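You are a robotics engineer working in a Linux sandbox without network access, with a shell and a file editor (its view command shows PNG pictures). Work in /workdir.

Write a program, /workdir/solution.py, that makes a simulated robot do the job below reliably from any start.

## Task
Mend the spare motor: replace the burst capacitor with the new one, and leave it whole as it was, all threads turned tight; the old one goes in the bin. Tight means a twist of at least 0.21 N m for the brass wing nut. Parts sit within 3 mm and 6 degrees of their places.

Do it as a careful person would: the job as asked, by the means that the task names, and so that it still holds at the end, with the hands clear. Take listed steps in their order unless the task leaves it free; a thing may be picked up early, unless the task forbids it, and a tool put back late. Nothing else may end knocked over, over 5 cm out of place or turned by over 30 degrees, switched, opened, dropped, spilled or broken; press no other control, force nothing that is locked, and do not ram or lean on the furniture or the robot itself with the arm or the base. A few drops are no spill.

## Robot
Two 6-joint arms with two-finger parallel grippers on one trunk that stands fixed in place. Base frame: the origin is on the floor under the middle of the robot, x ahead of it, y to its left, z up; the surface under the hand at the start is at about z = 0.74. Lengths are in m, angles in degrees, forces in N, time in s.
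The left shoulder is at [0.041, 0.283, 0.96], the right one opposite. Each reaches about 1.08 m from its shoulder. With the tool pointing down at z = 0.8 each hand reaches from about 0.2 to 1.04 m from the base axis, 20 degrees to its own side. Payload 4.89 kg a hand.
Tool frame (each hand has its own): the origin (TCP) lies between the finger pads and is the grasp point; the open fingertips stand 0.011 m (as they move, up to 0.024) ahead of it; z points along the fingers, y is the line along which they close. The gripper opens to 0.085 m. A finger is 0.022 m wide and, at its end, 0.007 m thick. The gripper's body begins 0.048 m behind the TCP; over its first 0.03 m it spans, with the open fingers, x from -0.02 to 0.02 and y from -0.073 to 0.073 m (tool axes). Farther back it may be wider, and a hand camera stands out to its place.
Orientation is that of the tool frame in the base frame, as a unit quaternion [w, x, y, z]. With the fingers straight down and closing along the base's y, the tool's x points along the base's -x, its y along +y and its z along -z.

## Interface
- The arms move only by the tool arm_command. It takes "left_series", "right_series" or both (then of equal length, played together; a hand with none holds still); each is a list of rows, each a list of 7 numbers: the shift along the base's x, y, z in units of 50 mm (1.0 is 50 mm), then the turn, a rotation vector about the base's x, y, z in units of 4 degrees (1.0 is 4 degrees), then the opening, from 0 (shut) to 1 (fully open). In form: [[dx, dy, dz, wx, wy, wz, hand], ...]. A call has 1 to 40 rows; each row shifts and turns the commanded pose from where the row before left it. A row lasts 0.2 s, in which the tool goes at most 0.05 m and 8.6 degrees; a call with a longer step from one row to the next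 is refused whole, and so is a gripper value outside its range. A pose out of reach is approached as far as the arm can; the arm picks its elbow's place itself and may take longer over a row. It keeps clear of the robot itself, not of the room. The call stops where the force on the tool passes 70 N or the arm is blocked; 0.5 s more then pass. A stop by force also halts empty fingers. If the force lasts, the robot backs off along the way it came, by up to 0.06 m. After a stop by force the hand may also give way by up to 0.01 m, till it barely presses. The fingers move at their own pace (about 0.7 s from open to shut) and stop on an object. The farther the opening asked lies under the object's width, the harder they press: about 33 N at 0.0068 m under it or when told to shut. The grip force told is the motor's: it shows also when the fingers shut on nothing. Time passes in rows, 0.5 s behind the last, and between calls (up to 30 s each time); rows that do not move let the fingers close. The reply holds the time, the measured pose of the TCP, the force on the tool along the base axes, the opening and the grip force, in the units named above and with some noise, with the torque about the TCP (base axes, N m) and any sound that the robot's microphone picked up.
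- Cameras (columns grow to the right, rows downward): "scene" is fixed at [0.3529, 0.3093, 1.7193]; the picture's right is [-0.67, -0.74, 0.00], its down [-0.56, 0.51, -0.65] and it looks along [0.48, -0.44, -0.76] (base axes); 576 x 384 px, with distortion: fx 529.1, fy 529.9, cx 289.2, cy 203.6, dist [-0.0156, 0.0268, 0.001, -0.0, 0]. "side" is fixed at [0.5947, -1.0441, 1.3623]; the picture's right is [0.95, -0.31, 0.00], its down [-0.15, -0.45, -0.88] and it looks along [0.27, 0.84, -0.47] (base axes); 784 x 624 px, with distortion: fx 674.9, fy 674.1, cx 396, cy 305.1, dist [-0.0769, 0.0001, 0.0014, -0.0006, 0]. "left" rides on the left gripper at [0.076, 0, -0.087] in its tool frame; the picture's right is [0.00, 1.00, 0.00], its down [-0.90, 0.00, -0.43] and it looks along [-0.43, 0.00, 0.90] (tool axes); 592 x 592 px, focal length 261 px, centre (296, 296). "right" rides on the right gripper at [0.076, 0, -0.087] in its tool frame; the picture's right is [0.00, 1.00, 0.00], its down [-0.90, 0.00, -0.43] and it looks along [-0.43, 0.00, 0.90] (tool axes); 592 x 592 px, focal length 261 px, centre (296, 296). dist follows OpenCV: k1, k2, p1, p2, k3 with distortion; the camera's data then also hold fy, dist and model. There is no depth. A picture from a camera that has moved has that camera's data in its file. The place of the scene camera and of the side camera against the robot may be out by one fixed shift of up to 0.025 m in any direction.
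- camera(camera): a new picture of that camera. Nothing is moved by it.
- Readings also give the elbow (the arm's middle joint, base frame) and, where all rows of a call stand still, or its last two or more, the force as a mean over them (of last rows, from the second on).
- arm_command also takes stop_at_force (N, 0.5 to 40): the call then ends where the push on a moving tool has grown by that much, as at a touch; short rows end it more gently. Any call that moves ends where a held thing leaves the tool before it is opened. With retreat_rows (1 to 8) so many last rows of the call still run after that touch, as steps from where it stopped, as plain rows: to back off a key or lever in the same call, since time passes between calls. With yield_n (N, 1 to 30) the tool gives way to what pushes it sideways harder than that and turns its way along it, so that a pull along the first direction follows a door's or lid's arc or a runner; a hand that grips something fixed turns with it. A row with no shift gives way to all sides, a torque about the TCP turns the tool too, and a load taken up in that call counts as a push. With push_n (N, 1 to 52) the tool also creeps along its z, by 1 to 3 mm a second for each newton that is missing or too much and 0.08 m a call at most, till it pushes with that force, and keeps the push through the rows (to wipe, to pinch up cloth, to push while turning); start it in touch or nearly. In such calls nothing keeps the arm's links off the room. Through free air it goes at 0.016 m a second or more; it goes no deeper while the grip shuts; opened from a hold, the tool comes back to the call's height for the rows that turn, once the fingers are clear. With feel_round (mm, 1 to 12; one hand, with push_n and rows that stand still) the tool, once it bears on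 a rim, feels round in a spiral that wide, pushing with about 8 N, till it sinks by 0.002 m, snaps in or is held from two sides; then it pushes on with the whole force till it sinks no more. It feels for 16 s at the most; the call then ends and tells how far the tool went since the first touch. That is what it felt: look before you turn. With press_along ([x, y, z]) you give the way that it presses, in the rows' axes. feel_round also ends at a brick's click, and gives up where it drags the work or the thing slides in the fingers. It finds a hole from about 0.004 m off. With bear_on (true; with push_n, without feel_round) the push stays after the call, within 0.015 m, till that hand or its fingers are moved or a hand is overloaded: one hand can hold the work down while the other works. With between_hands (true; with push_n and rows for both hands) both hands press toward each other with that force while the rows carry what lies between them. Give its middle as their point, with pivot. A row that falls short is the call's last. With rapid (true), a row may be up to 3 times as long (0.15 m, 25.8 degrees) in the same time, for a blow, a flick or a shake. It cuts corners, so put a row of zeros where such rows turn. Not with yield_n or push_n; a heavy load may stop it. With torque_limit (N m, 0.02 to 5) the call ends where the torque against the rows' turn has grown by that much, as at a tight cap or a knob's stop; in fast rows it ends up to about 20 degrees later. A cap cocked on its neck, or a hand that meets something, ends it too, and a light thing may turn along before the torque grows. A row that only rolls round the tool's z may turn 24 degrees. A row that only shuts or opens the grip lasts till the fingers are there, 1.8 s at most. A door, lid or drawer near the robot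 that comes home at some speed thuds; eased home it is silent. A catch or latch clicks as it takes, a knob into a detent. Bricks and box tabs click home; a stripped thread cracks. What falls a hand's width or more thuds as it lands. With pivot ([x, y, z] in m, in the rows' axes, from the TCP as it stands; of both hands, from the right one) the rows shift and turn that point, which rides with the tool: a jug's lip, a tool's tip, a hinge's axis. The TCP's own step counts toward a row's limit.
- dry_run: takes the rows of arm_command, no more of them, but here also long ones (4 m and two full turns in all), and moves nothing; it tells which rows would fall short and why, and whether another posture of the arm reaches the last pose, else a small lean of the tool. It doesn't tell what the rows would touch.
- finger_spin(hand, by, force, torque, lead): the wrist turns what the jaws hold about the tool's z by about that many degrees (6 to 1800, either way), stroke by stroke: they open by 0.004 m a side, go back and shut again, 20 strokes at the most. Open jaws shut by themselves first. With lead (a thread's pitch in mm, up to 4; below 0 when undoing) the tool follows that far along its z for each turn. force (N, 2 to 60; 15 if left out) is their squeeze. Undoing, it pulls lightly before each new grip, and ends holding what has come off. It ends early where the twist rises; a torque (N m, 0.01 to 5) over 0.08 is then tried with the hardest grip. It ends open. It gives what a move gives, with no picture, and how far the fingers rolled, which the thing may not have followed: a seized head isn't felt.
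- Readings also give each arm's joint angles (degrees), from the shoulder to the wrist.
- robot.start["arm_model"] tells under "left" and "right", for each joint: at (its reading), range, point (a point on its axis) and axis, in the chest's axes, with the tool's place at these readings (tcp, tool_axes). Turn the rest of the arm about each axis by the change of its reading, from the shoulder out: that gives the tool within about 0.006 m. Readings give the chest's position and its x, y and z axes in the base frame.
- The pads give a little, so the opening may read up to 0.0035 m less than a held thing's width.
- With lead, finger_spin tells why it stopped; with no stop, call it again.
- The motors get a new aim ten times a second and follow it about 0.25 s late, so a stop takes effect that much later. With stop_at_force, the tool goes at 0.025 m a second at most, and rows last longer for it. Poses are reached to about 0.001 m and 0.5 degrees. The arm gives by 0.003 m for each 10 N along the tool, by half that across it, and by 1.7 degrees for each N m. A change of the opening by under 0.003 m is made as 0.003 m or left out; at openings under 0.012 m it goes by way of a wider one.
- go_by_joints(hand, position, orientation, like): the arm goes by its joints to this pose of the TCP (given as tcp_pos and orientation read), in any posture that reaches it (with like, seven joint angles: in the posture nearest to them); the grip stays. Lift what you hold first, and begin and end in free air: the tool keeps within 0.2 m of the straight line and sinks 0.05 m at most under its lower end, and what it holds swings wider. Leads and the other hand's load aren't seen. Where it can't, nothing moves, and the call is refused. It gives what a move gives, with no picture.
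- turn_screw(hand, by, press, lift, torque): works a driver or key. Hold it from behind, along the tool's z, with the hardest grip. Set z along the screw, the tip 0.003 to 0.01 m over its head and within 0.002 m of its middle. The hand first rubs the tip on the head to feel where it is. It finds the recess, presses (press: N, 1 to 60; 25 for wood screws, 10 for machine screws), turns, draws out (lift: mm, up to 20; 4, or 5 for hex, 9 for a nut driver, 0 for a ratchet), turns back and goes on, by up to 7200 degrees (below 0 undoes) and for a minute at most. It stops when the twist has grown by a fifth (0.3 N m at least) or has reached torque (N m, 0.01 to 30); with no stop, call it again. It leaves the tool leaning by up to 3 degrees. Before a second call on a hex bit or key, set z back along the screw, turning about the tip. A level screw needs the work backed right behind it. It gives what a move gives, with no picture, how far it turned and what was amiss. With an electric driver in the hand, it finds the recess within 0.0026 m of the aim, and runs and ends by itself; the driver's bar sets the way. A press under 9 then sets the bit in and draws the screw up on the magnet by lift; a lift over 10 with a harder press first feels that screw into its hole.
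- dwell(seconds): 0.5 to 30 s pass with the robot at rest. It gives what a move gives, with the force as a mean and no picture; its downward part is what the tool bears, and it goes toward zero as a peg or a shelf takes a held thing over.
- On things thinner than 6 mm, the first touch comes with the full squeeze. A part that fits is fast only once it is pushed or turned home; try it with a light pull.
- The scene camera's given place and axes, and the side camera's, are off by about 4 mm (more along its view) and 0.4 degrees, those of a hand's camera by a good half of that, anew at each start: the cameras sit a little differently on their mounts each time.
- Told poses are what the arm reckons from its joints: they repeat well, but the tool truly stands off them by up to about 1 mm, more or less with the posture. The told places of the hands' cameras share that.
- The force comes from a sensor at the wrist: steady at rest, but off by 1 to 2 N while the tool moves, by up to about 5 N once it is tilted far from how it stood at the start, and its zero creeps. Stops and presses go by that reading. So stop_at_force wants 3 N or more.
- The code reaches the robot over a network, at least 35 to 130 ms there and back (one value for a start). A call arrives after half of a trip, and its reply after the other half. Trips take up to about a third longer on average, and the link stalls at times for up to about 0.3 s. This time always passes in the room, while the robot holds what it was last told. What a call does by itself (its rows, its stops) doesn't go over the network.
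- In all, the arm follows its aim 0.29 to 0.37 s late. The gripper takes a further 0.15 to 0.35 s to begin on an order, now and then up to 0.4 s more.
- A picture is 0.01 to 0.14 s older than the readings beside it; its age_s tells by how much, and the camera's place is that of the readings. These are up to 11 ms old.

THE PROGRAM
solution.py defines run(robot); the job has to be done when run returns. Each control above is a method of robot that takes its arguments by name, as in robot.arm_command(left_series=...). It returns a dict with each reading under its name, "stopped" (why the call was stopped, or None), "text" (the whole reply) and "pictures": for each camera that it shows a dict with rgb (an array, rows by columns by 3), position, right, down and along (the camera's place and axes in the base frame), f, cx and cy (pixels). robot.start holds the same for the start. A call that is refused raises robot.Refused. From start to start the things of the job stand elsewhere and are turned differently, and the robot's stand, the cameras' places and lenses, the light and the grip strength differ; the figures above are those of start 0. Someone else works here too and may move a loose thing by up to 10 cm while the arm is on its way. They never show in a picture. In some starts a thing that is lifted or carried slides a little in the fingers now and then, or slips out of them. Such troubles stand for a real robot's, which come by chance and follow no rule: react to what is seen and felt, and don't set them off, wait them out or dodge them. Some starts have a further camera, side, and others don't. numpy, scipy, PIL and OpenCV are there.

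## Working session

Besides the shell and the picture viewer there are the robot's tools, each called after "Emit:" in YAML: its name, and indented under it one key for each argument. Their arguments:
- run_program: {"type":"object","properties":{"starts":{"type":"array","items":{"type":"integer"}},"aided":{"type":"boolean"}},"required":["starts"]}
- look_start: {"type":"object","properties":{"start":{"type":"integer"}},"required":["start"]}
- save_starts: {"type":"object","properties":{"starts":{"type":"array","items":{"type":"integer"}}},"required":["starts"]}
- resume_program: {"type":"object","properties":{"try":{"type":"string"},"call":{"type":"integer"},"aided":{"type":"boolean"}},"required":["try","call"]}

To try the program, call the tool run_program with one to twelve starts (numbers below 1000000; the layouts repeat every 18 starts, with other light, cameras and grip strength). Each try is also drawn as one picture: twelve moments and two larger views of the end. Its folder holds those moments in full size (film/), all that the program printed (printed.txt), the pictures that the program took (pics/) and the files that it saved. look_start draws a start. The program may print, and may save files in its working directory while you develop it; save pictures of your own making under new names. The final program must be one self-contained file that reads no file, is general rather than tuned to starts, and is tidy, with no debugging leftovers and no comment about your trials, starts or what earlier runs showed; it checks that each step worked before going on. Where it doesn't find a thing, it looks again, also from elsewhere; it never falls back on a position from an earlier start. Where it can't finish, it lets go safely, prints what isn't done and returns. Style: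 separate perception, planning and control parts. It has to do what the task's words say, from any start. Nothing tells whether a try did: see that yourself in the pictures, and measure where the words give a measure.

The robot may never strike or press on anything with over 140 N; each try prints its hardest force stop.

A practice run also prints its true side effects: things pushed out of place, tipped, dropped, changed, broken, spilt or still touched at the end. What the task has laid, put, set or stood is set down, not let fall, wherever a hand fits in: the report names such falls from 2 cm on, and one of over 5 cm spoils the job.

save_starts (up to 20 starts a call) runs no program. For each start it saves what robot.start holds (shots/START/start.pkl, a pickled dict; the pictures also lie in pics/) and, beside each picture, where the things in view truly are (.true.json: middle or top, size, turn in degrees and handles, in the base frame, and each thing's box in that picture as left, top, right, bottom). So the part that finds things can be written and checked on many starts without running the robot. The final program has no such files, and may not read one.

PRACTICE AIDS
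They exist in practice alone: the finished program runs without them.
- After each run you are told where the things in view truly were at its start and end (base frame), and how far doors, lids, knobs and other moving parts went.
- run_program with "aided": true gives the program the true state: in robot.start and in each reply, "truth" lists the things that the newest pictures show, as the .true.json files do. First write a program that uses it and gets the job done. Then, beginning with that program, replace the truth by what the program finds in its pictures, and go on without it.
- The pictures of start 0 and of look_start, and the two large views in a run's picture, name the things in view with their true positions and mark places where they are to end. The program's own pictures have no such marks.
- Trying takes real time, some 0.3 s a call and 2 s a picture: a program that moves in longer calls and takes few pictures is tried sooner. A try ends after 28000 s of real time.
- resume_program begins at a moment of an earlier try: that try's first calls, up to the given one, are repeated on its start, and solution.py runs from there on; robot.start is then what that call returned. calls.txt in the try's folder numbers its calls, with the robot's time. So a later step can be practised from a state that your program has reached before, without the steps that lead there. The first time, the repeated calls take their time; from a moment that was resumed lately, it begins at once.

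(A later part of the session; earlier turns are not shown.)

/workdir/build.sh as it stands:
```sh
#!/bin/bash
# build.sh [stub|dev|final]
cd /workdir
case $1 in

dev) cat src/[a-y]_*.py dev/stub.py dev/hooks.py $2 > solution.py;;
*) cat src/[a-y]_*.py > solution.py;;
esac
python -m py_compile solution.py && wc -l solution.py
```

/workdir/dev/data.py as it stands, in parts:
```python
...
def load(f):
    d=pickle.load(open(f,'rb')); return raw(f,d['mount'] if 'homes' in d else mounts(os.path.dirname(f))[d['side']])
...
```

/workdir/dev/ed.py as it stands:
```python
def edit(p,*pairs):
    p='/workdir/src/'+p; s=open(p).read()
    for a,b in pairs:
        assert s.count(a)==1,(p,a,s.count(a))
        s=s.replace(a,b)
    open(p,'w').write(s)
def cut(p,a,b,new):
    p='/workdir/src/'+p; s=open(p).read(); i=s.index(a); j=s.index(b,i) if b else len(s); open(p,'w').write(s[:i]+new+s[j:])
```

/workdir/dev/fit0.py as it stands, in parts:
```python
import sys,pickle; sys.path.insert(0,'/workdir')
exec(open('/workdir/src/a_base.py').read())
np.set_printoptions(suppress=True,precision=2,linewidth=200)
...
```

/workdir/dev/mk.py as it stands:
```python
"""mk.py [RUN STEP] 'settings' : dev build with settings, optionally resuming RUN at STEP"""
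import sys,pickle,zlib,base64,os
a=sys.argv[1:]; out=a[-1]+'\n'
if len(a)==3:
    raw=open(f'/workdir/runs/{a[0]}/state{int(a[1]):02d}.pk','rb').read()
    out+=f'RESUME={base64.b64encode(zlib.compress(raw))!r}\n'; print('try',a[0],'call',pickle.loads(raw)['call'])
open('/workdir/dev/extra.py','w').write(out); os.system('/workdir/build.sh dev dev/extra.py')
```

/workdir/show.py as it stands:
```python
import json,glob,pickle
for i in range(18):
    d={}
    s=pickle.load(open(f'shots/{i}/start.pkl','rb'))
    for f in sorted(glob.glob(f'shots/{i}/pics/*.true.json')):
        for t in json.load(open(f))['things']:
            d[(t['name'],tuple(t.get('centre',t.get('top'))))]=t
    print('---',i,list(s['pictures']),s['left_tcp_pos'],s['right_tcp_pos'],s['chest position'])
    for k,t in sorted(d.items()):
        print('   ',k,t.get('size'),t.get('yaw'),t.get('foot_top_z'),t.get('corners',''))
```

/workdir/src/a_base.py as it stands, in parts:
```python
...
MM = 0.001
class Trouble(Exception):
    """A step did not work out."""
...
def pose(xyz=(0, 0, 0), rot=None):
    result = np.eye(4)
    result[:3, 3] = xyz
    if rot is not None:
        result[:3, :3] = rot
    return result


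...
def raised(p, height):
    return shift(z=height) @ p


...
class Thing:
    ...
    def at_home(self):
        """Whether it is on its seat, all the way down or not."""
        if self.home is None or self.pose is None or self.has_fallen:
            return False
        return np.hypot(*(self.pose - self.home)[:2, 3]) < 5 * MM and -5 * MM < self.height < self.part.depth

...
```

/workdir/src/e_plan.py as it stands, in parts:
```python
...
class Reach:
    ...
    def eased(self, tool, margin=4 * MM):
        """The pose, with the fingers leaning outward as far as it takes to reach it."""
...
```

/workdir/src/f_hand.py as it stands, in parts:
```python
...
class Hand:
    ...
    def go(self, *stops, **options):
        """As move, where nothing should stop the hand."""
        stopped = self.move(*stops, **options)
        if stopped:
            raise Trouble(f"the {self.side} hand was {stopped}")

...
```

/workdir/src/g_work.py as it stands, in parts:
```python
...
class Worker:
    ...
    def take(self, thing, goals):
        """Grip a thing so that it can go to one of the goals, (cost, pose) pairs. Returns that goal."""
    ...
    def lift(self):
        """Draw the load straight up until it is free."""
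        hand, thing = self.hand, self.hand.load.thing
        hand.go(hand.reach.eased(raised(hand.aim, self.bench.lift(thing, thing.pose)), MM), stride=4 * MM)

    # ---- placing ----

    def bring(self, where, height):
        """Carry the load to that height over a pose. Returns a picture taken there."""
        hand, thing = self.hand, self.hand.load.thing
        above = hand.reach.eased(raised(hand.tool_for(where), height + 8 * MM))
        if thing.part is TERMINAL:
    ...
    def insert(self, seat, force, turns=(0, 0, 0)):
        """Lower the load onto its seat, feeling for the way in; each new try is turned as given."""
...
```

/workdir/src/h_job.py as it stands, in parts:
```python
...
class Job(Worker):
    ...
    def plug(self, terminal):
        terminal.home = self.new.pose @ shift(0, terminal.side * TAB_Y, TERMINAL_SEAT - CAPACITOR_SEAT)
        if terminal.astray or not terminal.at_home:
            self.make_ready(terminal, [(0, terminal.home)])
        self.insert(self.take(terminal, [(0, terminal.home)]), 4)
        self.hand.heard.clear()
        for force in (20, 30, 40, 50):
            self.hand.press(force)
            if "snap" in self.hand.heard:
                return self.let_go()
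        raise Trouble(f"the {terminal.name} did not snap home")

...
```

```bash
cd /workdir && awk '$1>=690 && $1<=800 || /TROUBLE|STEP/' runs/027_start4/log.txt | cut -c1-230 | head -80; grep -n "LOOK\|held\|find \|adjusted" runs/027_start4/log.txt | sed -n '75,110p' | cut -c1-220
```

```text
STEP 1 find the new capacitor and the bin call 16
STEP 2 take off the right wing nut call 34
STEP 3 take off the left wing nut call 94
STEP 4 take off the hood call 162
STEP 5 pull the right terminal call 180
STEP 6 pull the left terminal call 194
STEP 7 put the burst capacitor in the bin call 208
STEP 8 seat the new capacitor call 235
STEP 9 push on the right terminal call 266
STEP 10 push on the left terminal call 285
691 l plug>take>grip p=[766.5  81.8 816.4] e=[-0.3 -0.2 -0.2] yaw=-112.4 lean=[-4.8  2.2] F=[-0.3, -0.1, -0.1] Mz=0.02 w=30.0   
693 l plug>take>grip>creep p=[766.6  81.8 796.6] e=[-0.2 -0.2 -0. ] yaw=-112.4 lean=[-4.8  2.2] F=[-0.3, 0.2, 0.1] Mz=0.03 w=30.0   
694 l plug>take>grip>set_jaws p=[766.5  81.8 796.6] e=[-0.3 -0.2 -0. ] yaw=-112.4 lean=[-4.8  2.2] F=[-0.7, 0.2, -0.1] Mz=0.03 w=10.0   
696 l plug>insert>lift p=[766.5  81.9 816.2] e=[-0.3 -0.1 -0.4] yaw=-112.4 lean=[-4.8  2.2] F=[-0.6, 0.2, -0.6] Mz=0.01 w=10.0 h=-71.9  
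702 l plug>insert>bring p=[756.2 -37.4 910.6] e=[ 0.6  0.4 -0.3] yaw=-89.4 lean=[-6.3  0.1] F=[-0.6, 0.1, 0.6] Mz=0.02 w=10.0 h=22.5  
704 l plug>insert>bring>creep p=[756.4 -37.5 903.3] e=[0.8 0.3 0.3] yaw=-89.4 lean=[-6.3  0.1] F=[-0.9, 0.1, 0.2] Mz=0.02 w=10.0 h=15.1  
705 l plug>insert>bring>creep p=[755.5 -38.2 903.2] e=[-0.1 -0.4  0.2] yaw=-88.9 lean=[-6.2  0. ] F=[-0.5, 0.5, -0.2] Mz=0.01 w=10.0 h=15.0  
707 l plug>insert>lower p=[755.3 -37.1 895.1] e=[0. 0. 0.] yaw=-88.9 lean=[-6.1  0.2] F=[-0.1, 2.1, -1.4] Mz=0.0 w=10.0 h=6.9  the force on the tool changed by as much as was asked; the c
717 l plug>insert>press p=[755.3 -36.1 888.7] e=[0. 0. 0.] yaw=-89.0 lean=[-7.1  0.3] F=[-0.3, 2.0, -0.6] Mz=0.01 w=10.0 h=0.5 ['snap'] it sank and bears again, or is held from two sides; the comm
718 l plug>insert>lower p=[755.3 -36.1 888.7] e=[0. 0. 0.] yaw=-89.1 lean=[-7.1  0.4] F=[-0.2, 0.6, 0.3] Mz=0.0 w=10.0 h=0.5  the force on the tool changed by as much as was asked; the c
721 l plug>press p=[755.3 -36.  888.6] e=[0. 0. 0.] yaw=-89.1 lean=[-7.2  0.2] F=[-7.5, 4.2, 19.8] Mz=-0.01 w=10.0 h=0.4  
723 l plug>press p=[755.3 -36.  888.5] e=[0. 0. 0.] yaw=-89.1 lean=[-7.2  0. ] F=[-9.2, 5.4, 29.1] Mz=-0.02 w=10.0 h=0.3  
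726 l plug>press p=[755.3 -35.9 888.4] e=[0. 0. 0.] yaw=-89.2 lean=[-7.3 -0.1] F=[-12.3, 6.6, 39.7] Mz=-0.01 w=10.0 h=0.2  
728 l plug>press p=[755.  -37.  879.5] e=[0. 0. 0.] yaw=-89.1 lean=[-7.6 -0.5] F=[-14.6, 5.0, 49.9] Mz=0.0 w=10.0 h=-8.7  
  TROUBLE the left terminal did not snap home
731 l recover>lift p=[755.1 -37.  879.5] e=[  0.1   0.  -24.5] yaw=-89.3 lean=[-7.6  0.1] F=[-4.4, 0.0, 5.1] Mz=0.01 w=10.0 h=-8.7  
733 l recover>park>set_down>bring p=[756.4 -36.9 883.8] e=[0. 0. 0.] yaw=-89.7 lean=[-5.9  3.3] F=[-9.6, 2.1, -0.2] Mz=0.12 w=10.4 h=-4.4  the force on the tool passed its limit at 85 N (the readings
  TROUBLE the left hand was stopped in row 7 (left hand): the force on the tool passed its limit at 85 N (the readings are from after the stop); the commanded pose is now the measured one
735 l recover>let_go>set_jaws p=[756.2 -37.1 884.4] e=[-0.2 -0.2  0.6] yaw=-89.5 lean=[-5.6  2.7] F=[0.5, 0.1, 1.1] Mz=-0.01 w=29.6   
738 l recover>let_go>back_off p=[756.9 -36.4 922.3] e=[ 0.7  0.7 -2.1] yaw=-90.0 lean=[-6.1  3.6] F=[-0.3, 0.1, -0.2] Mz=0.02 w=29.6   
742 l plug>take>grip>use>withdraw>travel p=[ 499.7  330.6 1119.9] e=[-0.2  0.6  0. ] yaw=0.3 lean=[-0.2  0.3] F=[-0.4, -0.1, -0.6] Mz=0.01 w=85.3   
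750 r plug>take>grip>travel p=[757.  -37.8 912.9] e=[ 0.6  0.6 -0.9] yaw=89.9 lean=[0.2 3.4] F=[0.7, -0.7, -0.3] Mz=0.0 w=30.4   
752 r plug>take>grip p=[757.2 -37.8 903.1] e=[ 0.8  0.6 -0.7] yaw=89.9 lean=[0.2 3.4] F=[0.6, -1.0, 0.3] Mz=0.0 w=30.4   
754 r plug>take>grip>creep p=[757.3 -37.9 884.8] e=[0.9 0.5 1. ] yaw=89.9 lean=[0.2 3.2] F=[-0.1, -1.5, 3.9] Mz=0.0 w=30.4   
755 r plug>take>grip>creep p=[756.6 -37.6 884.2] e=[0.2 0.8 0.4] yaw=89.8 lean=[0.2 3.1] F=[0.4, -0.9, 5.2] Mz=0.0 w=30.4   
756 r plug>take>grip>creep p=[756.8 -37.9 884. ] e=[0.4 0.5 0.2] yaw=89.9 lean=[0.2 3. ] F=[0.6, -0.2, 5.7] Mz=0.01 w=30.4   
758 r plug>take>grip>set_jaws p=[756.4 -38.5 884.8] e=[-0.  -0.1  1. ] yaw=90.5 lean=[0.2 2.5] F=[-1.0, -1.2, 7.3] Mz=0.05 w=10.4   
760 r plug>insert>lift p=[756.2 -39.  901.8] e=[-0.2 -0.6 -2.1] yaw=90.0 lean=[0.2 3.3] F=[0.6, -0.5, 0.0] Mz=0.0 w=10.0 h=12.7 ['pop'] 
761 r plug>insert>bring p=[755.6 -40.4 910.2] e=[-0.  -1.  -1.8] yaw=91.6 lean=[ 0.1 -0.4] F=[0.2, -0.6, 0.5] Mz=0.0 w=10.0 h=21.0  
763 r plug>insert>bring>creep p=[755.7 -40.2 898.1] e=[ 0.  -0.7 -2.1] yaw=91.6 lean=[ 0.1 -0.4] F=[0.3, -0.6, 0.6] Mz=0.02 w=10.0 h=12.7  
764 r plug>insert>bring>creep p=[755.1 -39.3 900.6] e=[-0.6  0.2  0.4] yaw=91.1 lean=[-0.3 -0.8] F=[0.4, -0.6, -0.1] Mz=0.0 w=10.0 h=15.2  
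765 r plug>insert>bring>creep p=[755.8 -40.  899.4] e=[ 0.1 -0.5 -0.8] yaw=91.1 lean=[ 0.1 -0.4] F=[0.4, -0.4, 0.0] Mz=0.01 w=10.0 h=14.0  
767 r plug>insert>lower p=[755.5 -38.8 886.4] e=[0. 0. 0.] yaw=91.1 lean=[ 0.1 -0.4] F=[0.0, -0.1, 1.9] Mz=0.02 w=10.0 h=1.0  the force on the tool changed by as much as was asked; the c
770 r plug>press p=[755.3 -38.3 885.2] e=[0. 0. 0.] yaw=91.1 lean=[ 0.3 -0.5] F=[-2.8, 1.6, 19.5] Mz=0.01 w=10.0 h=-0.2 ['snap'] 
772 r plug>let_go>set_jaws p=[755.3 -38.4 885.2] e=[ 0.  -0.1  0. ] yaw=91.1 lean=[ 0.2 -0.4] F=[0.4, -0.6, 0.3] Mz=0.01 w=30.4   
774 r plug>let_go>back_off p=[756.  -40.  914.9] e=[  0.7  -1.6 -10.3] yaw=91.1 lean=[ 0.2 -0.4] F=[0.5, -0.4, -0.4] Mz=0.0 w=30.4   
STEP 11 put the hood back call 329
778 r fit_hood>make_ready>examine>views_of>travel p=[ 661.4 -288.4  889.5] e=[-0.2 -0.2  0.3] yaw=59.9 lean=[-0.2  0.1] F=[0.3, 0.0, 0.3] Mz=0.02 w=84.8   
783 r fit_hood>make_ready>examine>views_of>travel p=[ 661.8 -342.5  888.8] e=[ 0.2 -0.2 -0.4] yaw=-60.1 lean=[-0.   0.2] F=[0.5, -0.7, 0.3] Mz=0.01 w=84.8   
786 r fit_hood>make_ready>examine>tell_sides_apart>views_of>travel p=[ 606.2 -315.8  874.6] e=[-0.4 -0.3 -0.2] yaw=-0.1 lean=[-0.  -0.1] F=[0.3, -0.5, -0.2] Mz=0.02 w=84.8   
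789 r fit_hood>take>grip>travel p=[ 645.5 -315.7  843. ] e=[-0.5 -0.3 -0. ] yaw=-0.1 lean=[-0.  -0.1] F=[0.2, -0.8, 0.2] Mz=0.02 w=49.6   
791 r fit_hood>take>grip p=[ 644.6 -315.   833.2] e=[-1.5  0.3  0.2] yaw=-0.1 lean=[-0.  -0.1] F=[0.8, -0.6, 0.4] Mz=0.02 w=49.6   
793 r fit_hood>take>grip>creep p=[ 645.5 -315.3  812.8] e=[-0.6 -0.  -0.2] yaw=-0.1 lean=[-0.  -0.1] F=[0.6, -0.7, 0.2] Mz=0.02 w=49.6   
795 r fit_hood>take>grip>set_jaws p=[ 645.4 -315.3  812.9] e=[-0.7 -0.  -0.1] yaw=-0.1 lean=[-0.  -0.1] F=[0.5, -0.9, 0.2] Mz=0.0 w=24.0   
797 r fit_hood>insert>lift p=[ 645.1 -315.5  832.7] e=[-1.  -0.2 -0.3] yaw=-0.1 lean=[-0.  -0.1] F=[0.3, -0.8, -2.0] Mz=0.01 w=24.0 h=-88.3  
STEP 12 tighten the right wing nut call 351
STEP 13 tighten the left wing nut call 432
STEP 14 check that both wing nuts stay tight call 517
312:  LOOK 047_r_plug-grip right terminal [([0.766, -0.182, 0.774], -75.0, 25)]
313:  adjusted right terminal [ 770.7 -180.8  761.5] y21.9 t21 [0.71] 0.0s ERR [ 0.2 -0.3 -0.4] 6.9
319:  LOOK 048_r_plug-bring right terminal [([0.755, -0.065, 0.887], -89.0, 0)]
320:  held right terminal [0.2 0.  1.6] 0.0 [0.3, 0.57] 0.0s ERR [ 0.6  0.9 -1.1] -0.4
331:  LOOK 049_l_plug-examine left terminal [([0.766, 0.08, 0.774], -104.0, 23)]
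333:  LOOK 050_l_plug-examine left terminal [([0.766, 0.08, 0.774], -104.0, 23)]
334:  find left terminal (0.015, 0.015) [770.1  79.7 762. ] y-14.1 t20 [0.58, 0.58, 0.58, 0.34, 0.31, 0.31, 0.31, 0.31] 1.1s ERR [-0.2  0.6  0.2] -0.1
336:  LOOK 051_l_plug-grip left terminal [([0.766, 0.08, 0.774], -104.0, 23)]
337:  adjusted left terminal [770.4  79.2 762. ] y-22.7 t20 [0.64] 0.0s ERR [0.3 0.7 0.2] -8.7
343:  LOOK 052_l_plug-bring left terminal [([0.756, -0.04, 0.887], -90.0, 1)]
344:  held left terminal [-0.   0.   0.1] 0.0 [0.46, 0.46] 0.0s ERR [0.2 1.1 0.6] 0.5
348:717 l plug>insert>press p=[755.3 -36.1 888.7] e=[0. 0. 0.] yaw=-89.0 lean=[-7.1  0.3] F=[-0.3, 2.0, -0.6] Mz=0.01 w=10.0 h=0.5 ['snap'] it sank and bears again, or is held from two sides; the comm
356:  LOOK 053_l_recover left terminal [([0.755, -0.038, 0.866], -89.0, 0)]
357:  held left terminal [0. 0. 0.] 0.0 [0.16, 0.16] 0.0s ERR [ 0.1 -1.  -9.5] -0.4
371:  LOOK 054_r_plug-bring left terminal [([0.755, -0.04, 0.89], -88.0, 1)]
372:  held left terminal [-0.1  0.  -3.8] 0.0 [0.33, 0.91] 0.1s ERR [ 0.5 -0.2 -0. ] -0.9
382:  LOOK 055_r_fit_hood-examine hood [([0.646, -0.315, 0.773], -90.0, 0)]
384:  LOOK 056_r_fit_hood-examine hood [([0.646, -0.315, 0.773], -90.0, 0)]
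385:  find hood (0.015, 0.015) [ 646.  -315.4  741. ] y0.0 t0 [0.75] 0.4s ERR [-0.  -0.4  1. ] 0.0
387:  LOOK 057_r_fit_hood-tell_sides_apart hood [([0.646, -0.315, 0.773], -90.0, 0)]
389:  LOOK 058_r_fit_hood-grip hood [([0.646, -0.315, 0.773], -90.0, 0)]
390:  adjusted hood [ 646.1 -315.3  741. ] y-0.0 t0 [0.79] 0.1s ERR [ 0.1 -0.3  1. ] -0.0
396:  LOOK 059_r_fit_hood-bring hood [([0.755, -0.05, 0.949], -90.0, 0)]
397:  held hood [ 0.   0.1 -0. ] 0.0 [0.76, 0.79] 0.2s ERR [ 0.5 -0.8  1. ] -0.0
403:  LOOK 060_r_fit_hood-examine hood [([0.755, -0.05, 0.881], -90.0, 0)]
405:  LOOK 061_r_fit_hood-examine hood [([0.755, -0.05, 0.881], -90.0, 0)]
406:  find hood (0.015, 0.015) [755.4 -51.2 849. ] y-0.0 t0 [0.22, 0.21, 0.14, 0.7] 1.3s ERR [ 0.4 -1.2  1. ] -0.0
409:  LOOK 062_r_fit_nut-examine right wing nut [([0.634, 0.057, 0.749], 0.0, 0), ([0.633, -0.158, 0.749], 180.0, 0)]
411:  LOOK 063_r_fit_nut-examine right wing nut [([0.634, 0.057, 0.749], 0.0, 0), ([0.633, -0.158, 0.749], 180.0, 0)]
412:  find right wing nut (0.015, 0.015) [ 633.5 -158.9  740.4] y-0.2 t0 [0.63] 0.2s ERR [ 0.5 -0.9  0.4] -0.2
414:  LOOK 064_r_fit_nut-grip right wing nut [([0.634, 0.057, 0.749], 0.0, 0), ([0.633, -0.158, 0.749], 180.0, 0)]
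415:  adjusted right wing nut [ 633.5 -158.6  740.4] y-0.0 t0 [0.72] 0.1s ERR [ 0.5 -0.6  0.4] -0.0
421:  LOOK 065_r_fit_nut-bring right wing nut [([0.634, 0.057, 0.749], 0.0, 0), ([0.755, -0.106, 0.926], -72.0, 0)]
422:  held right wing nut [-0.1  0.1 -0.2] 5.4 [0.56, 0.56] 0.1s ERR [-0.3 -0.9  0.1] 0.4
489:  LOOK 066_r_fit_nut-examine right wing nut [([0.634, 0.057, 0.749], 0.0, 0), ([0.755, -0.106, 0.9], -88.0, 0)]
491:  LOOK 067_r_fit_nut-examine right wing nut [([0.634, 0.057, 0.749], 0.0, 0), ([0.755, -0.106, 0.9], -88.0, 0)]
```

```bash
cd /workdir && python - <<'E'
exec(open('dev/ed.py').read())
edit('a_base.py',("and -5 * MM < self.height < self.part.depth","and -0.02 < self.height < self.part.depth"))
edit('h_job.py',("""        self.insert(self.take(terminal, [(0, terminal.home)]), 4)
        self.hand.heard.clear()
""","""        seat = self.take(terminal, [(0, terminal.home)])
        self.hand.heard.clear()
        self.insert(seat, 4)
"""))
edit('g_work.py',("""        hand, thing = self.hand, self.hand.load.thing
        hand.go(hand.reach.eased(raised(hand.aim, self.bench.lift(thing, thing.pose)), MM), stride=4 * MM)
""","""        hand, thing = self.hand, self.hand.load.thing
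        goal = hand.reach.eased(raised(hand.aim, self.bench.lift(thing, thing.pose)), MM)
        for _ in range(3):
            hand.go(goal, stride=4 * MM)
            if goal[2, 3] - hand.pose[2, 3] < 3 * MM:
                return
            hand.aim = hand.pose
        raise Trouble(f"the {thing.name} does not come free")
"""))
E
for r in 2 3 4 5; do echo == $r; grep -E "STEP 1[234]|tighten|TROUBLE|check_seated|find (right|left) wing" runs/027_start$r/log.txt | awk '/STEP 12/{f=1} f' | sed -E 's/.*tighten p=.* yaw=([-0-9.]+) .*Mz=([-0-9.]+) .*/\2/' | cut -c1-120 | tr '\n' ' ' | sed 's/STEP/\nSTEP/g; s/  find/\n find/g'; echo; done; grep -h "snap" runs/0{19,20,27}_*/log.txt | sed -E 's/ p=.*F=/ F=/' | cut -c1-100
```

```text
== 2

STEP 12 tighten the right wing nut call 325 
 find right wing nut (0.015, 0.015) [ 632.8 -109.1  741.7] y-0.4 t0 [0.69] 0.2s ERR [ 0.8 -0.1  1.7] -0.4 0.03 0.12 0.12 0.15 0.14 0.16 0.25 0.22 0.26 0.3 0.31 0.35 0.33 0.42 984 r fit_nut>check_seated>examine>views_of>travel p=[ 771.5  -30.6 1002.7] e=[ 0.5 -0.5  0.2] yaw=59.7 lean=[0.1 0.1] F 989 r fit_nut>check_seated>examine>views_of>travel p=[ 771.3  -84.4 1002.4] e=[ 0.3 -0.2 -0.1] yaw=-60.4 lean=[-0.1 -0.1 
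 find right wing nut (0.015, 0.015) [755.7 -56.9 892. ] y92.0 t0 [0.7, 0.1, 0.1, 0.09, 0.1, 0.1, 0.1, 0.7] 1.0s ERR [ 0 
STEP 13 tighten the left wing nut call 400 
 find left wing nut (0.015, 0.015) [633.  107.  740.9] y-0.4 t0 [0.61] 0.2s ERR [ 0.  -0.   0.9] -0.4 0.07 0.11 0.15 0.13 0.14 0.14 0.29 0.25 0.29 0.3 0.21 0.25 0.33 0.37 0.39 1175 l fit_nut>check_seated>examine>views_of>travel p=[ 769.8   81.8 1001.7] e=[-0.3 -0.3 -0.3] yaw=59.6 lean=[-0.1 -0.1 1180 l fit_nut>check_seated>examine>views_of>travel p=[ 770.5   27.2 1002.4] e=[ 0.4 -0.7  0.4] yaw=-60.3 lean=[ 0.  -0. 
 find left wing nut (0.015, 0.015) [754.9  55.3 892.2] y48.9 t0 [0.62, 0.09, 0.12, 0.09, 0.11, 0.09, 0.08, 0.62] 1.0s E 
STEP 14 check that both wing nuts stay tight call 476 
 find right wing nut (0.015, 0.015) [755.7 -56.9 892.4] y-87.7 t0 [0.69, 0.1, 0.09, 0.09, 0.09, 0.12, 0.1, 0.7] 1.0s ER 0.08 0.06 0.02 0.01 -0.01 -0.05 0.07 0.23 0.26 0.24 0.38 0.29 0.32 0.45 1239 r go_round>fit_nut>check_seated>examine>views_of>travel p=[ 771.2  -29.9 1001. ] e=[ 0.1  0.1 -1. ] yaw=59.8 lean=[ 1244 r go_round>fit_nut>check_seated>examine>views_of>travel p=[ 771.1  -83.6 1001.8] e=[ 0.   0.5 -0.2] yaw=-60.3 lean= 
 find right wing nut (0.015, 0.015) [755.8 -57.  891.9] y81.2 t0 [0.69, 0.1, 0.12, 0.11, 0.11, 0.09, 0.11, 0.7] 1.0s ER 
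 find left wing nut (0.015, 0.015) [754.8  55.1 892.7] y48.7 t0 [0.6, 0.09, 0.12, 0.09, 0.11, 0.09, 0.12, 0.6] 1.0s ERR 0.08 0.04 0.02 0.02 -0.03 -0.04 0.07 0.26 0.39 0.39 1295 l go_round>fit_nut>check_seated>examine>views_of>travel p=[ 770.5   81.5 1003.1] e=[ 0.6 -0.5  0.5] yaw=58.9 lean=[ 1300 l go_round>fit_nut>check_seated>examine>views_of>travel p=[ 770.1   27.4 1002.6] e=[ 0.2 -0.5 -0. ] yaw=-60.9 lean= 
 find left wing nut (0.015, 0.015) [754.9  55.2 891.5] y46.0 t0 [0.59, 0.09, 0.13, 0.09, 0.12, 0.11, 0.08, 0.59] 1.0s E 
== 3

STEP 12 tighten the right wing nut call 312 
 find right wing nut (0.015, 0.015) [ 656.3 -343.   740.2] y-0.2 t0 [0.74] 0.2s ERR [ 0.3 -0.   0.2] -0.2 0.13 0.15 0.18 0.16 0.25 0.2 0.23 0.34 0.29 0.37 0.29 0.27 0.32 0.38 0.38 934 r fit_nut>check_seated>examine>views_of>travel p=[ 770.8 -179.1 1002.5] e=[ 0.1  0.1 -0.1] yaw=60.1 lean=[0.1 0.1] F 938 r fit_nut>check_seated>examine>views_of>travel p=[ 770.7 -232.5 1002.3] e=[-0.   0.8 -0.3] yaw=-59.7 lean=[-0.  -0.3 
 find right wing nut (0.015, 0.015) [ 755.1 -206.1  889.6] y77.7 t0 [0.69, 0.11, 0.09, 0.12, 0.09, 0.1, 0.14, 0.71] 1.1 
STEP 13 tighten the left wing nut call 388 
 find left wing nut (0.015, 0.015) [632.2 -90.7 740.1] y-0.9 t0 [0.7] 0.2s ERR [ 0.2 -0.7  0.1] -0.9   TROUBLE the left wing nut is not where it was 
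 find left wing nut (0.015, 0.015) None [0.0, 0.0] 0.9s  
 find left wing nut (0.13, 0.13) [ 621.4 -168.5  738.9] y-6.6 t3 [0.39, 0.29, 0.34, 0.29, 0.23, 0.31, 0.2, 0.19, 0.15,  
 find left wing nut (0.015, 0.015) [ 621.  -168.   739.3] y-7.7 t1 [0.73, 0.24, 0.24] 0.8s ERR [-0.   0.1 -0.7] 0.3 0.08 0.13 0.12 0.14 0.14 0.1 0.14 0.11 0.09 0.07 0.08 0.0 -0.03 -0.02 -0.05 -0.04 0.13 0.22 0.16 0.25 0.22 0.28 0.27 0.29 0.37 0.38 1180 r fit_nut>check_seated>examine>views_of>travel p=[ 772.   -67.5 1000. ] e=[ 0.9 -0.5  0.4] yaw=60.0 lean=[ 0.1 -0.1 1185 r fit_nut>check_seated>examine>views_of>travel p=[ 772.4 -121.9 1000.2] e=[ 1.3 -0.8  0.6] yaw=-60.1 lean=[-0.1  0. 
 find left wing nut (0.015, 0.015) [755.  -94.1 891.2] y77.1 t0 [0.75, 0.11, 0.11, 0.1, 0.1, 0.1, 0.12, 0.75] 1.0s ERR  
STEP 14 check that both wing nuts stay tight call 486 
 find right wing nut (0.015, 0.015) [ 755.  -206.2  890.1] y76.9 t0 [0.69, 0.12, 0.1, 0.12, 0.1, 0.08, 0.15, 0.7] 1.1s  0.08 0.04 0.0 -0.07 -0.06 -0.04 0.15 0.28 0.32 0.4 1230 r go_round>fit_nut>check_seated>examine>views_of>travel p=[ 770.7 -177.6  999.9] e=[-0.1  0.7  0.1] yaw=60.0 lean=[ 1235 r go_round>fit_nut>check_seated>examine>views_of>travel p=[ 770.9 -232.   999.1] e=[ 0.1  0.4 -0.7] yaw=-60.0 lean= 
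 find right wing nut (0.015, 0.015) [ 755.1 -206.3  890.3] y73.5 t0 [0.73, 0.13, 0.09, 0.12, 0.09, 0.11, 0.14, 0.74] 1. 
== 4

STEP 12 tighten the right wing nut call 351 
 find right wing nut (0.015, 0.015) [ 633.5 -158.9  740.4] y-0.2 t0 [0.63] 0.2s ERR [ 0.5 -0.9  0.4] -0.2 0.13 0.14 0.17 0.12 0.12 0.11 0.09 0.09 0.08 0.06 0.04 0.0 -0.01 -0.03 0.1 0.15 0.14 0.27 0.21 0.3 0.3 0.34 0.38 1003 r fit_nut>check_seated>examine>views_of>travel p=[ 771.2  -80.7 1001.5] e=[ 0.2 -1.2 -0.4] yaw=60.1 lean=[-0.5 -0.1 1008 r fit_nut>check_seated>examine>views_of>travel p=[ 770.4 -133.1 1001.9] e=[-0.6  0.5  0. ] yaw=-60.1 lean=[-0.2 -0. 
 find right wing nut (0.015, 0.015) [ 755.7 -107.1  891.3] y-87.5 t0 [0.63, 0.62, 0.11, 0.07, 0.09, 0.11, 0.08, 0.1, 0. 
STEP 13 tighten the left wing nut call 432 
 find left wing nut (0.015, 0.015) [633.6  57.5 740.5] y-0.1 t0 [0.6, 0.33] 0.3s ERR [-0.4  0.5  0.5] -0.1 0.05 0.03 0.02 -0.01 0.01 0.01 0.04 0.07 0.11 0.12 0.11 0.12 0.24 0.16 0.14 0.25 0.22 0.28 0.31 0.34 0.35 0.28 0.4 0.43 1204 l fit_nut>check_seated>examine>views_of>travel p=[ 771.9   34.  1001.1] e=[ 1.3  1.1 -0.4] yaw=59.9 lean=[-0.2 -0.1 1209 l fit_nut>check_seated>examine>views_of>travel p=[ 770.6  -22.5 1001.9] e=[-0.  -1.3  0.4] yaw=-60.0 lean=[-0.1  0. 
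 find left wing nut (0.015, 0.015) [755.1   6.1 892. ] y42.4 t0 [0.58, 0.09, 0.12, 0.09, 0.12, 0.08, 0.09, 0.58] 1.0s E 
STEP 14 check that both wing nuts stay tight call 517 
 find right wing nut (0.015, 0.015) [ 755.4 -107.   892.1] y92.0 t0 [0.6, 0.11, 0.07, 0.07, 0.11, 0.07, 0.05, 0.07, 0.1 0.09 0.02 0.04 0.01 -0.03 -0.01 0.11 0.16 0.26 0.23 0.19 0.36 0.28 0.36 0.32 0.37 0.37 1269 r go_round>fit_nut>check_seated>examine>views_of>travel p=[ 770.9  -80.  1001.7] e=[-0.2 -0.1 -0. ] yaw=59.8 lean=[ 1273 r go_round>fit_nut>check_seated>examine>views_of>travel p=[ 770.8 -133.9 1002. ] e=[-0.3  0.1  0.3] yaw=-60.0 lean= 
 find right wing nut (0.015, 0.015) [ 755.5 -107.1  891.1] y73.9 t0 [0.65, 0.11, 0.08, 0.11, 0.08, 0.07, 0.12, 0.65] 0. 
 find left wing nut (0.015, 0.015) [754.9   6.1 891.8] y42.2 t0 [0.57, 0.09, 0.1, 0.09, 0.09, 0.1, 0.09, 0.57] 0.9s ERR 0.1 0.04 0.05 0.01 -0.01 -0.04 0.08 0.28 0.44 1319 l go_round>fit_nut>check_seated>examine>views_of>travel p=[ 770.3   32.8 1001.2] e=[-0.2  0.1 -0.1] yaw=59.9 lean=[ 1324 l go_round>fit_nut>check_seated>examine>views_of>travel p=[ 770.2  -21.2 1001.5] e=[-0.3  0.2  0.2] yaw=-60.1 lean= 
 find left wing nut (0.015, 0.015) [755.1   5.9 891.8] y41.3 t0 [0.56, 0.09, 0.1, 0.09, 0.09, 0.1, 0.1, 0.56] 0.9s ERR  
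== 5

STEP 12 tighten the right wing nut call 323 
 find right wing nut (0.015, 0.015) [ 683.  -108.3  740.2] y0.1 t0 [0.58] 0.2s ERR [ 1.  -0.3  0.2] 0.1 0.08 0.11 0.17 0.14 0.21 0.23 0.22 0.29 0.23 0.37 0.31 0.36 0.37 996 r fit_nut>check_seated>examine>views_of>travel p=[ 821.   -29.  1001.1] e=[-0.2 -0.  -0.3] yaw=59.7 lean=[0.3 0.2] F 1000 r fit_nut>check_seated>examine>views_of>travel p=[ 821.1  -82.9 1001.2] e=[-0.1  0.2 -0.2] yaw=-60.1 lean=[ 0.1 -0. 
 find right wing nut (0.015, 0.015) [805.7 -55.9 891.4] y90.4 t0 [0.53, 0.07, 0.11, 0.06, 0.07, 0.1, 0.06, 0.08, 0.09,  
STEP 13 tighten the left wing nut call 398 
 find left wing nut (0.015, 0.015) [683.3 107.8 740.1] y-0.7 t0 [0.71, 0.38] 0.3s ERR [ 0.3 -0.2  0.1] -0.7 0.11 0.14 0.17 0.13 0.15 0.19 0.21 0.24 0.32 0.27 0.38 0.33 0.29 0.33 0.38 0.41 1194 l fit_nut>check_seated>examine>views_of>travel p=[ 820.5   83.7 1000.3] e=[-0.7  0.5 -0.3] yaw=60.3 lean=[0.3 0.4]  1199 l fit_nut>check_seated>examine>views_of>travel p=[ 821.1   28.8 1000.5] e=[-0.1 -0.3 -0.1] yaw=-59.8 lean=[ 0.1 -0. 
 find left wing nut (0.015, 0.015) [805.3  56.3 891.3] y47.2 t0 [0.69, 0.15, 0.1, 0.15, 0.1, 0.13, 0.09, 0.69] 0.9s ERR 
STEP 14 check that both wing nuts stay tight call 478 
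 find right wing nut (0.015, 0.015) [805.6 -56.2 891.4] y-89.1 t0 [0.53, 0.52, 0.07, 0.1, 0.06, 0.07, 0.1, 0.06, 0.08,  0.04 0.01 0.03 0.0 -0.06 -0.01 0.1 0.28 0.28 0.34 0.36 0.31 0.31 0.43 1258 r go_round>fit_nut>check_seated>examine>views_of>travel p=[ 821.7  -28.8 1000.4] e=[ 0.3 -0.1 -0.6] yaw=59.9 lean=[ 1262 r go_round>fit_nut>check_seated>examine>views_of>travel p=[ 821.6  -82.6 1000.7] e=[ 0.2  0.2 -0.3] yaw=-60.0 lean= 
 find right wing nut (0.015, 0.015) [805.6 -56.1 891.5] y82.5 t0 [0.54, 0.07, 0.1, 0.09, 0.07, 0.1, 0.09, 0.08, 0.11, 0 
642 r plug>press F=[-4.3, 1.8, 30.2] Mz=0.02 w=10.1 h=-1.0 ['snap'] 
704 r plug>press F=[-1.4, -2.3, 21.0] Mz=0.01 w=10.1 h=0.5 ['snap'] 
663 r plug>press F=[-4.4, 4.0, 20.5] Mz=-0.03 w=10.1 h=-0.2 ['snap'] 
725 r plug>press F=[-6.3, -1.2, 19.2] Mz=-0.02 w=10.1 h=0.7 ['snap'] 
676 r plug>press F=[-1.2, 3.8, 30.2] Mz=0.03 w=10.0 h=-1.0 ['snap'] 
727 l plug>press F=[-5.3, 1.7, 18.5] Mz=-0.05 w=10.0 h=-0.5 ['snap'] 
710 r plug>press F=[-6.6, -0.7, 29.9] Mz=-0.01 w=10.1 h=-0.1 ['snap'] 
760 l plug>press F=[-2.0, -3.6, 20.0] Mz=-0.02 w=10.1 h=-0.7 ['snap'] 
678 r plug>press F=[-1.0, 1.1, 18.6] Mz=0.02 w=9.9 h=0.0 ['snap'] 
727 l plug>press F=[-1.9, 1.0, 19.2] Mz=0.02 w=9.9 h=0.8 ['snap'] 
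680 r plug>press F=[-6.8, -4.1, 19.1] Mz=0.01 w=10.1 h=0.3 ['snap'] 
730 l plug>press F=[-8.8, 1.6, 21.3] Mz=-0.02 w=10.1 h=-0.5 ['snap'] 
684 r f>plug>press>_play F=[1.6, 5.0, 19.0] Mz=0.02 w=10.0 h=-1.1 ['snap'] 
737 l f>plug>press>_play F=[-7.8, 4.0, 19.6] Mz=-0.02 w=10.0 h=0.8 ['snap'] 
693 r f>plug>press>_play F=[-5.1, -2.0, 29.8] Mz=-0.01 w=10.1 h=0.5 ['snap'] 
748 l f>plug>press>_play F=[1.7, -3.2, 19.1] Mz=0.0 w=10.1 h=-0.0 ['snap'] 
684 r plug>press F=[-3.0, -2.6, 30.3] Mz=-0.02 w=9.9 h=-0.4 ['snap'] 
736 l plug>press F=[-9.7, 2.5, 21.1] Mz=0.02 w=9.9 h=-0.7 ['snap'] 
646 r plug>press F=[-4.7, 2.9, 18.6] Mz=0.0 w=9.9 h=0.3 ['snap'] 
693 r plug>press F=[-8.5, -4.7, 29.8] Mz=0.02 w=9.9 h=0.4 ['snap'] 
661 r plug>press F=[-5.9, 2.6, 19.2] Mz=0.0 w=10.0 h=-0.8 ['snap'] 
717 l plug>insert>press F=[-0.3, 2.0, -0.6] Mz=0.01 w=10.0 h=0.5 ['snap'] it sank and bears again, o
  TROUBLE the left terminal did not snap home
770 r plug>press F=[-2.8, 1.6, 19.5] Mz=0.01 w=10.0 h=-0.2 ['snap'] 
698 r plug>press F=[-2.8, -2.0, 18.8] Mz=0.0 w=9.9 h=-0.4 ['snap'] 
746 l plug>press F=[-1.6, 2.5, 19.1] Mz=-0.02 w=9.9 h=0.6 ['snap'] 
```

```bash
cd /workdir && python dev/mk.py 027_start2 12 'DROPS={12:1,13:1}; FRACS=[0.35,0.7]; LAST=13'
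```

```text
2055 solution.py
try 027_start2 call 325
```

Emit:
resume_program:
  try: "027_start2"
  call: 325
  aided: true

```text
start 2: the program ran to its end; ended at 2145 s after 343 calls; force stops 0; side effects: none; picture: runs/028_start2/film.png
truly, at the start (base frame, m): new capacitor middle [0.748, -0.175, 0.789], turned -61.0 degrees; green terminal hood middle [0.755, 0.0, 0.881], turned -90.0 degrees; brass wing nut middle [0.755, 0.056, 0.9], turned -90.0 degrees; brass wing nut middle [0.755, -0.056, 0.9], turned -90.0 degrees; burst capacitor middle [0.753, 0.0, 0.813], turned -90.0 degrees; scrap tray top [0.809, 0.324, 0.744], turned -87.0 degrees; green motor lead middle [0.81, -0.055, 0.829]
truly, at the end (base frame, m): new capacitor middle [0.753, 0.0, 0.813], turned -90.0 degrees; green terminal hood middle [0.755, -0.001, 0.881], turned -90.0 degrees; brass wing nut middle [0.64, 0.062, 0.746], turned 13.0 degrees; brass wing nut middle [0.755, -0.056, 0.9], turned 94.0 degrees; burst capacitor middle [0.818, 0.335, 0.793], turned -89.0 degrees; scrap tray top [0.809, 0.324, 0.744], turned -87.0 degrees
  drop right wing nut [-123. -108.  195.]
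  trouble: the right wing nut slipped out of the fingers 833
  drop left wing nut [-56.  80. 196.]
  trouble: the left wing nut slipped out of the fingers 1066
  trouble: the left wing nut does not show clearly 1306
  trouble: the left wing nut does not show clearly 1502
  trouble: the left wing nut does not show clearly 1698
  trouble: the left wing nut does not show clearly 1902
  trouble: the left wing nut does not show clearly 2110
Stopped because the left wing nut does not show clearly. Not done: tighten the left wing nut.
```

```bash
cd /workdir && cat dev/show.py; awk '/DROP left/{f=1} f' runs/028_start2/log.txt | grep -v "travel p=" | cut -c1-250 | head -40
```

```text
exec(open('/workdir/dev/data.py').read())
# show.py RUN n1 n2 ... : crops around the middle of these views
run='/workdir/runs/'+sys.argv[1]; ims=[];L=[]
for n in sys.argv[2:]:
    f=glob.glob(f'{run}/v{int(n):03d}*.png')[0]; im=cv2.imread(f)[60:420,116:476]
    ims.append(cv2.resize((255*(im/255.)**0.8).astype(np.uint8),(600,600),interpolation=cv2.INTER_CUBIC)); L.append(os.path.basename(f))
sheet(ims,min(3,len(ims)),'a',labels=L)
  DROP left wing nut [699.4  78.8 937.4] y44.9 t0 row 14/21 unit frame [-56.  80. 196.]
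  TROUBLE the left wing nut slipped out of the fingers
1068 l recover>back_off p=[ 699.2   79.4 1003.1] e=[-0.5  0.3  0.1] yaw=44.9 lean=[-0.1 -0. ] F=[-1.3, 0.4, 0.0] Mz=-0.03 w=0.0   
  LOOK 013_l_fit_nut-examine left wing nut [([0.583, 0.073, 0.745], -143.0, 116), ([0.755, -0.056, 0.9], 94.0, 0)]
  LOOK 014_l_fit_nut-examine left wing nut [([0.583, 0.073, 0.745], -143.0, 116), ([0.755, -0.056, 0.9], 94.0, 0)]
  find left wing nut (0.015, 0.015) None [0.06, 0.06, 0.04, 0.05] 0.6s 
  find left wing nut (0.13, 0.13) [578.3  78.7 749.4] y27.8 t111 [0.67, 0.22, 0.21, 0.38, 0.21, 0.18, 0.39, 0.37, 0.14, 0.35, 0.11, 0.11, 0.4, 0.18] 12.3s ERR [ 0.3 -0.8  1.5] -9.2
  LOOK 015_l_fit_nut-examine left wing nut [([0.583, 0.073, 0.745], -143.0, 116), ([0.755, -0.056, 0.9], 94.0, 0)]
  LOOK 016_l_fit_nut-examine left wing nut [([0.583, 0.073, 0.745], -143.0, 116), ([0.755, -0.056, 0.9], 94.0, 0)]
  find left wing nut (0.015, 0.015) [577.8  79.1 749.1] y35.9 t112 [0.29, 0.18, 0.24, 0.56, 0.56] 1.1s ERR [-0.3 -0.4  1. ] -1.1
  LOOK 017_l_fit_nut-grip left wing nut [([0.583, 0.073, 0.745], -143.0, 116), ([0.755, -0.056, 0.9], 94.0, 0)]
  adjusted left wing nut [577.8  79.3 749.1] y35.9 t112 [0.5] 0.1s ERR [-0.3 -0.2  1. ] -1.1
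1111 l fit_nut>make_ready>move_aside>grip p=[583.8  72.3 785.9] e=[0.4 0.5 0.4] yaw=-53.3 lean=[0.1 0.1] F=[-0.4, 0.6, 0.0] Mz=0.01 w=40.0   
1114 l fit_nut>make_ready>move_aside>grip>creep p=[584.2  72.1 765.6] e=[0.8 0.3 0.1] yaw=-53.3 lean=[0.1 0.1] F=[-0.8, 0.3, -0.3] Mz=0.01 w=40.0   
1115 l fit_nut>make_ready>move_aside>grip>creep p=[583.5  71.1 765.7] e=[ 0.1 -0.7  0.2] yaw=-53.3 lean=[0.1 0.1] F=[-0.4, 0.5, 0.0] Mz=0.0 w=40.0   
1116 l fit_nut>make_ready>move_aside>grip>set_jaws p=[583.5  70.5 769.7] e=[ 0.1 -1.3  4.2] yaw=-53.8 lean=[ 0.1 -0.1] F=[-3.0, -0.6, 9.1] Mz=0.0 w=17.1   
1119 l fit_nut>make_ready>move_aside>lift p=[583.3  72.  785.7] e=[-0.1  0.2  0.2] yaw=-53.8 lean=[0.1 0.1] F=[-1.0, 0.2, -0.7] Mz=-0.03 w=17.1 h=-127.7  
  LOOK 018_l_fit_nut-bring left wing nut [([0.641, 0.064, 0.769], -1.0, 96), ([0.755, -0.056, 0.9], 94.0, 0)]
  held left wing nut [0.9 2.3 3. ] 15.3 [0.25, 0.32] 0.2s ERR [ 4.4 -5.1 -0.6] 74.2
1124 l fit_nut>make_ready>move_aside>park>set_down>bring>creep p=[638.4  56.3 789.6] e=[-0.9 -0.5  0.1] yaw=14.6 lean=[  6.8 -21.2] F=[-0.2, 0.8, 0.9] Mz=-0.06 w=8.4 h=-129.4  
1126 l fit_nut>make_ready>move_aside>park>set_down>bring>creep p=[638.9  57.1 789.4] e=[-0.4  0.3 -0.1] yaw=15.1 lean=[  7.  -21.2] F=[-0.4, 1.1, 0.7] Mz=-0.07 w=8.4 h=-129.6  
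1128 l fit_nut>make_ready>move_aside>park>set_down>lower p=[639.4  56.8 771.8] e=[0. 0. 0.] yaw=15.1 lean=[  7.  -21.2] F=[-0.3, 0.6, 1.4] Mz=-0.06 w=8.4 h=-147.2  the force on the tool changed by as much as was asked; the c
1130 l fit_nut>make_ready>move_aside>park>set_down>let_go>set_jaws p=[639.4  56.8 771.8] e=[0. 0. 0.] yaw=15.1 lean=[  7.  -21.2] F=[-0.4, 0.7, 1.0] Mz=-0.03 w=40.3   
1132 l fit_nut>make_ready>move_aside>park>set_down>let_go>back_off p=[639.3  56.7 811.6] e=[-0.1 -0.1 -0.2] yaw=15.1 lean=[  7.  -21.2] F=[-0.4, 0.8, 0.5] Mz=-0.09 w=40.3   
  LOOK 019_l_fit_nut-examine left wing nut [([0.64, 0.062, 0.746], 13.0, 90), ([0.755, -0.056, 0.9], 94.0, 0)]
  LOOK 020_l_fit_nut-examine left wing nut [([0.64, 0.062, 0.746], 13.0, 90), ([0.755, -0.056, 0.9], 94.0, 0)]
  find left wing nut (0.015, 0.015) None [0.18, 0.24] 0.5s 
  find left wing nut (0.13, 0.13) None [0.27, 0.31, 0.27, 0.21, 0.17, 0.14, 0.1, 0.14, 0.16, 0.11, 0.04, 0.05, 0.1, 0.05] 9.8s 
  LOOK 021_r_fit_nut-overview left wing nut [([0.64, 0.062, 0.746], 13.0, 90), ([0.755, -0.056, 0.9], 94.0, 0)]
  LOOK 022_r_fit_nut-overview left wing nut [([0.64, 0.062, 0.746], 13.0, 90), ([0.755, -0.056, 0.9], 94.0, 0)]
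  LOOK 023_l_fit_nut-overview left wing nut [([0.64, 0.062, 0.746], 13.0, 90), ([0.755, -0.056, 0.9], 94.0, 0)]
  LOOK 024_l_fit_nut-overview left wing nut [([0.64, 0.062, 0.746], 13.0, 90), ([0.755, -0.056, 0.9], 94.0, 0)]
  find left wing nut (0.3, 0.55) [642.5  53.4 747. ] y-179.9 t92 [0.56, 0.3, 0.27, 0.29, 0.26, 0.26, 0.27, 0.28, 0.14, 0.13, 0.1, 0.1, 0.25, 0.28] 49.7s ERR [ 0.4 -0.   0.9] -12.9
  LOOK 025_l_fit_nut-examine left wing nut [([0.64, 0.062, 0.746], 13.0, 90), ([0.755, -0.056, 0.9], 94.0, 0)]
  LOOK 026_l_fit_nut-examine left wing nut [([0.64, 0.062, 0.746], 13.0, 90), ([0.755, -0.056, 0.9], 94.0, 0)]
  find left wing nut (0.015, 0.015) None [0.21, 0.26] 0.4s 
  find left wing nut (0.13, 0.13) None [0.3, 0.32, 0.25, 0.28, 0.22, 0.22, 0.1, 0.04, 0.05, 0.05, 0.05, 0.04, 0.12, 0.04] 8.8s 
  LOOK 027_r_fit_nut-overview left wing nut [([0.64, 0.062, 0.746], 13.0, 90), ([0.755, -0.056, 0.9], 94.0, 0)]
  LOOK 028_r_fit_nut-overview left wing nut [([0.64, 0.062, 0.746], 13.0, 90), ([0.755, -0.056, 0.9], 94.0, 0)]
  LOOK 029_l_fit_nut-overview left wing nut [([0.64, 0.062, 0.746], 13.0, 90), ([0.755, -0.056, 0.9], 94.0, 0)]
```

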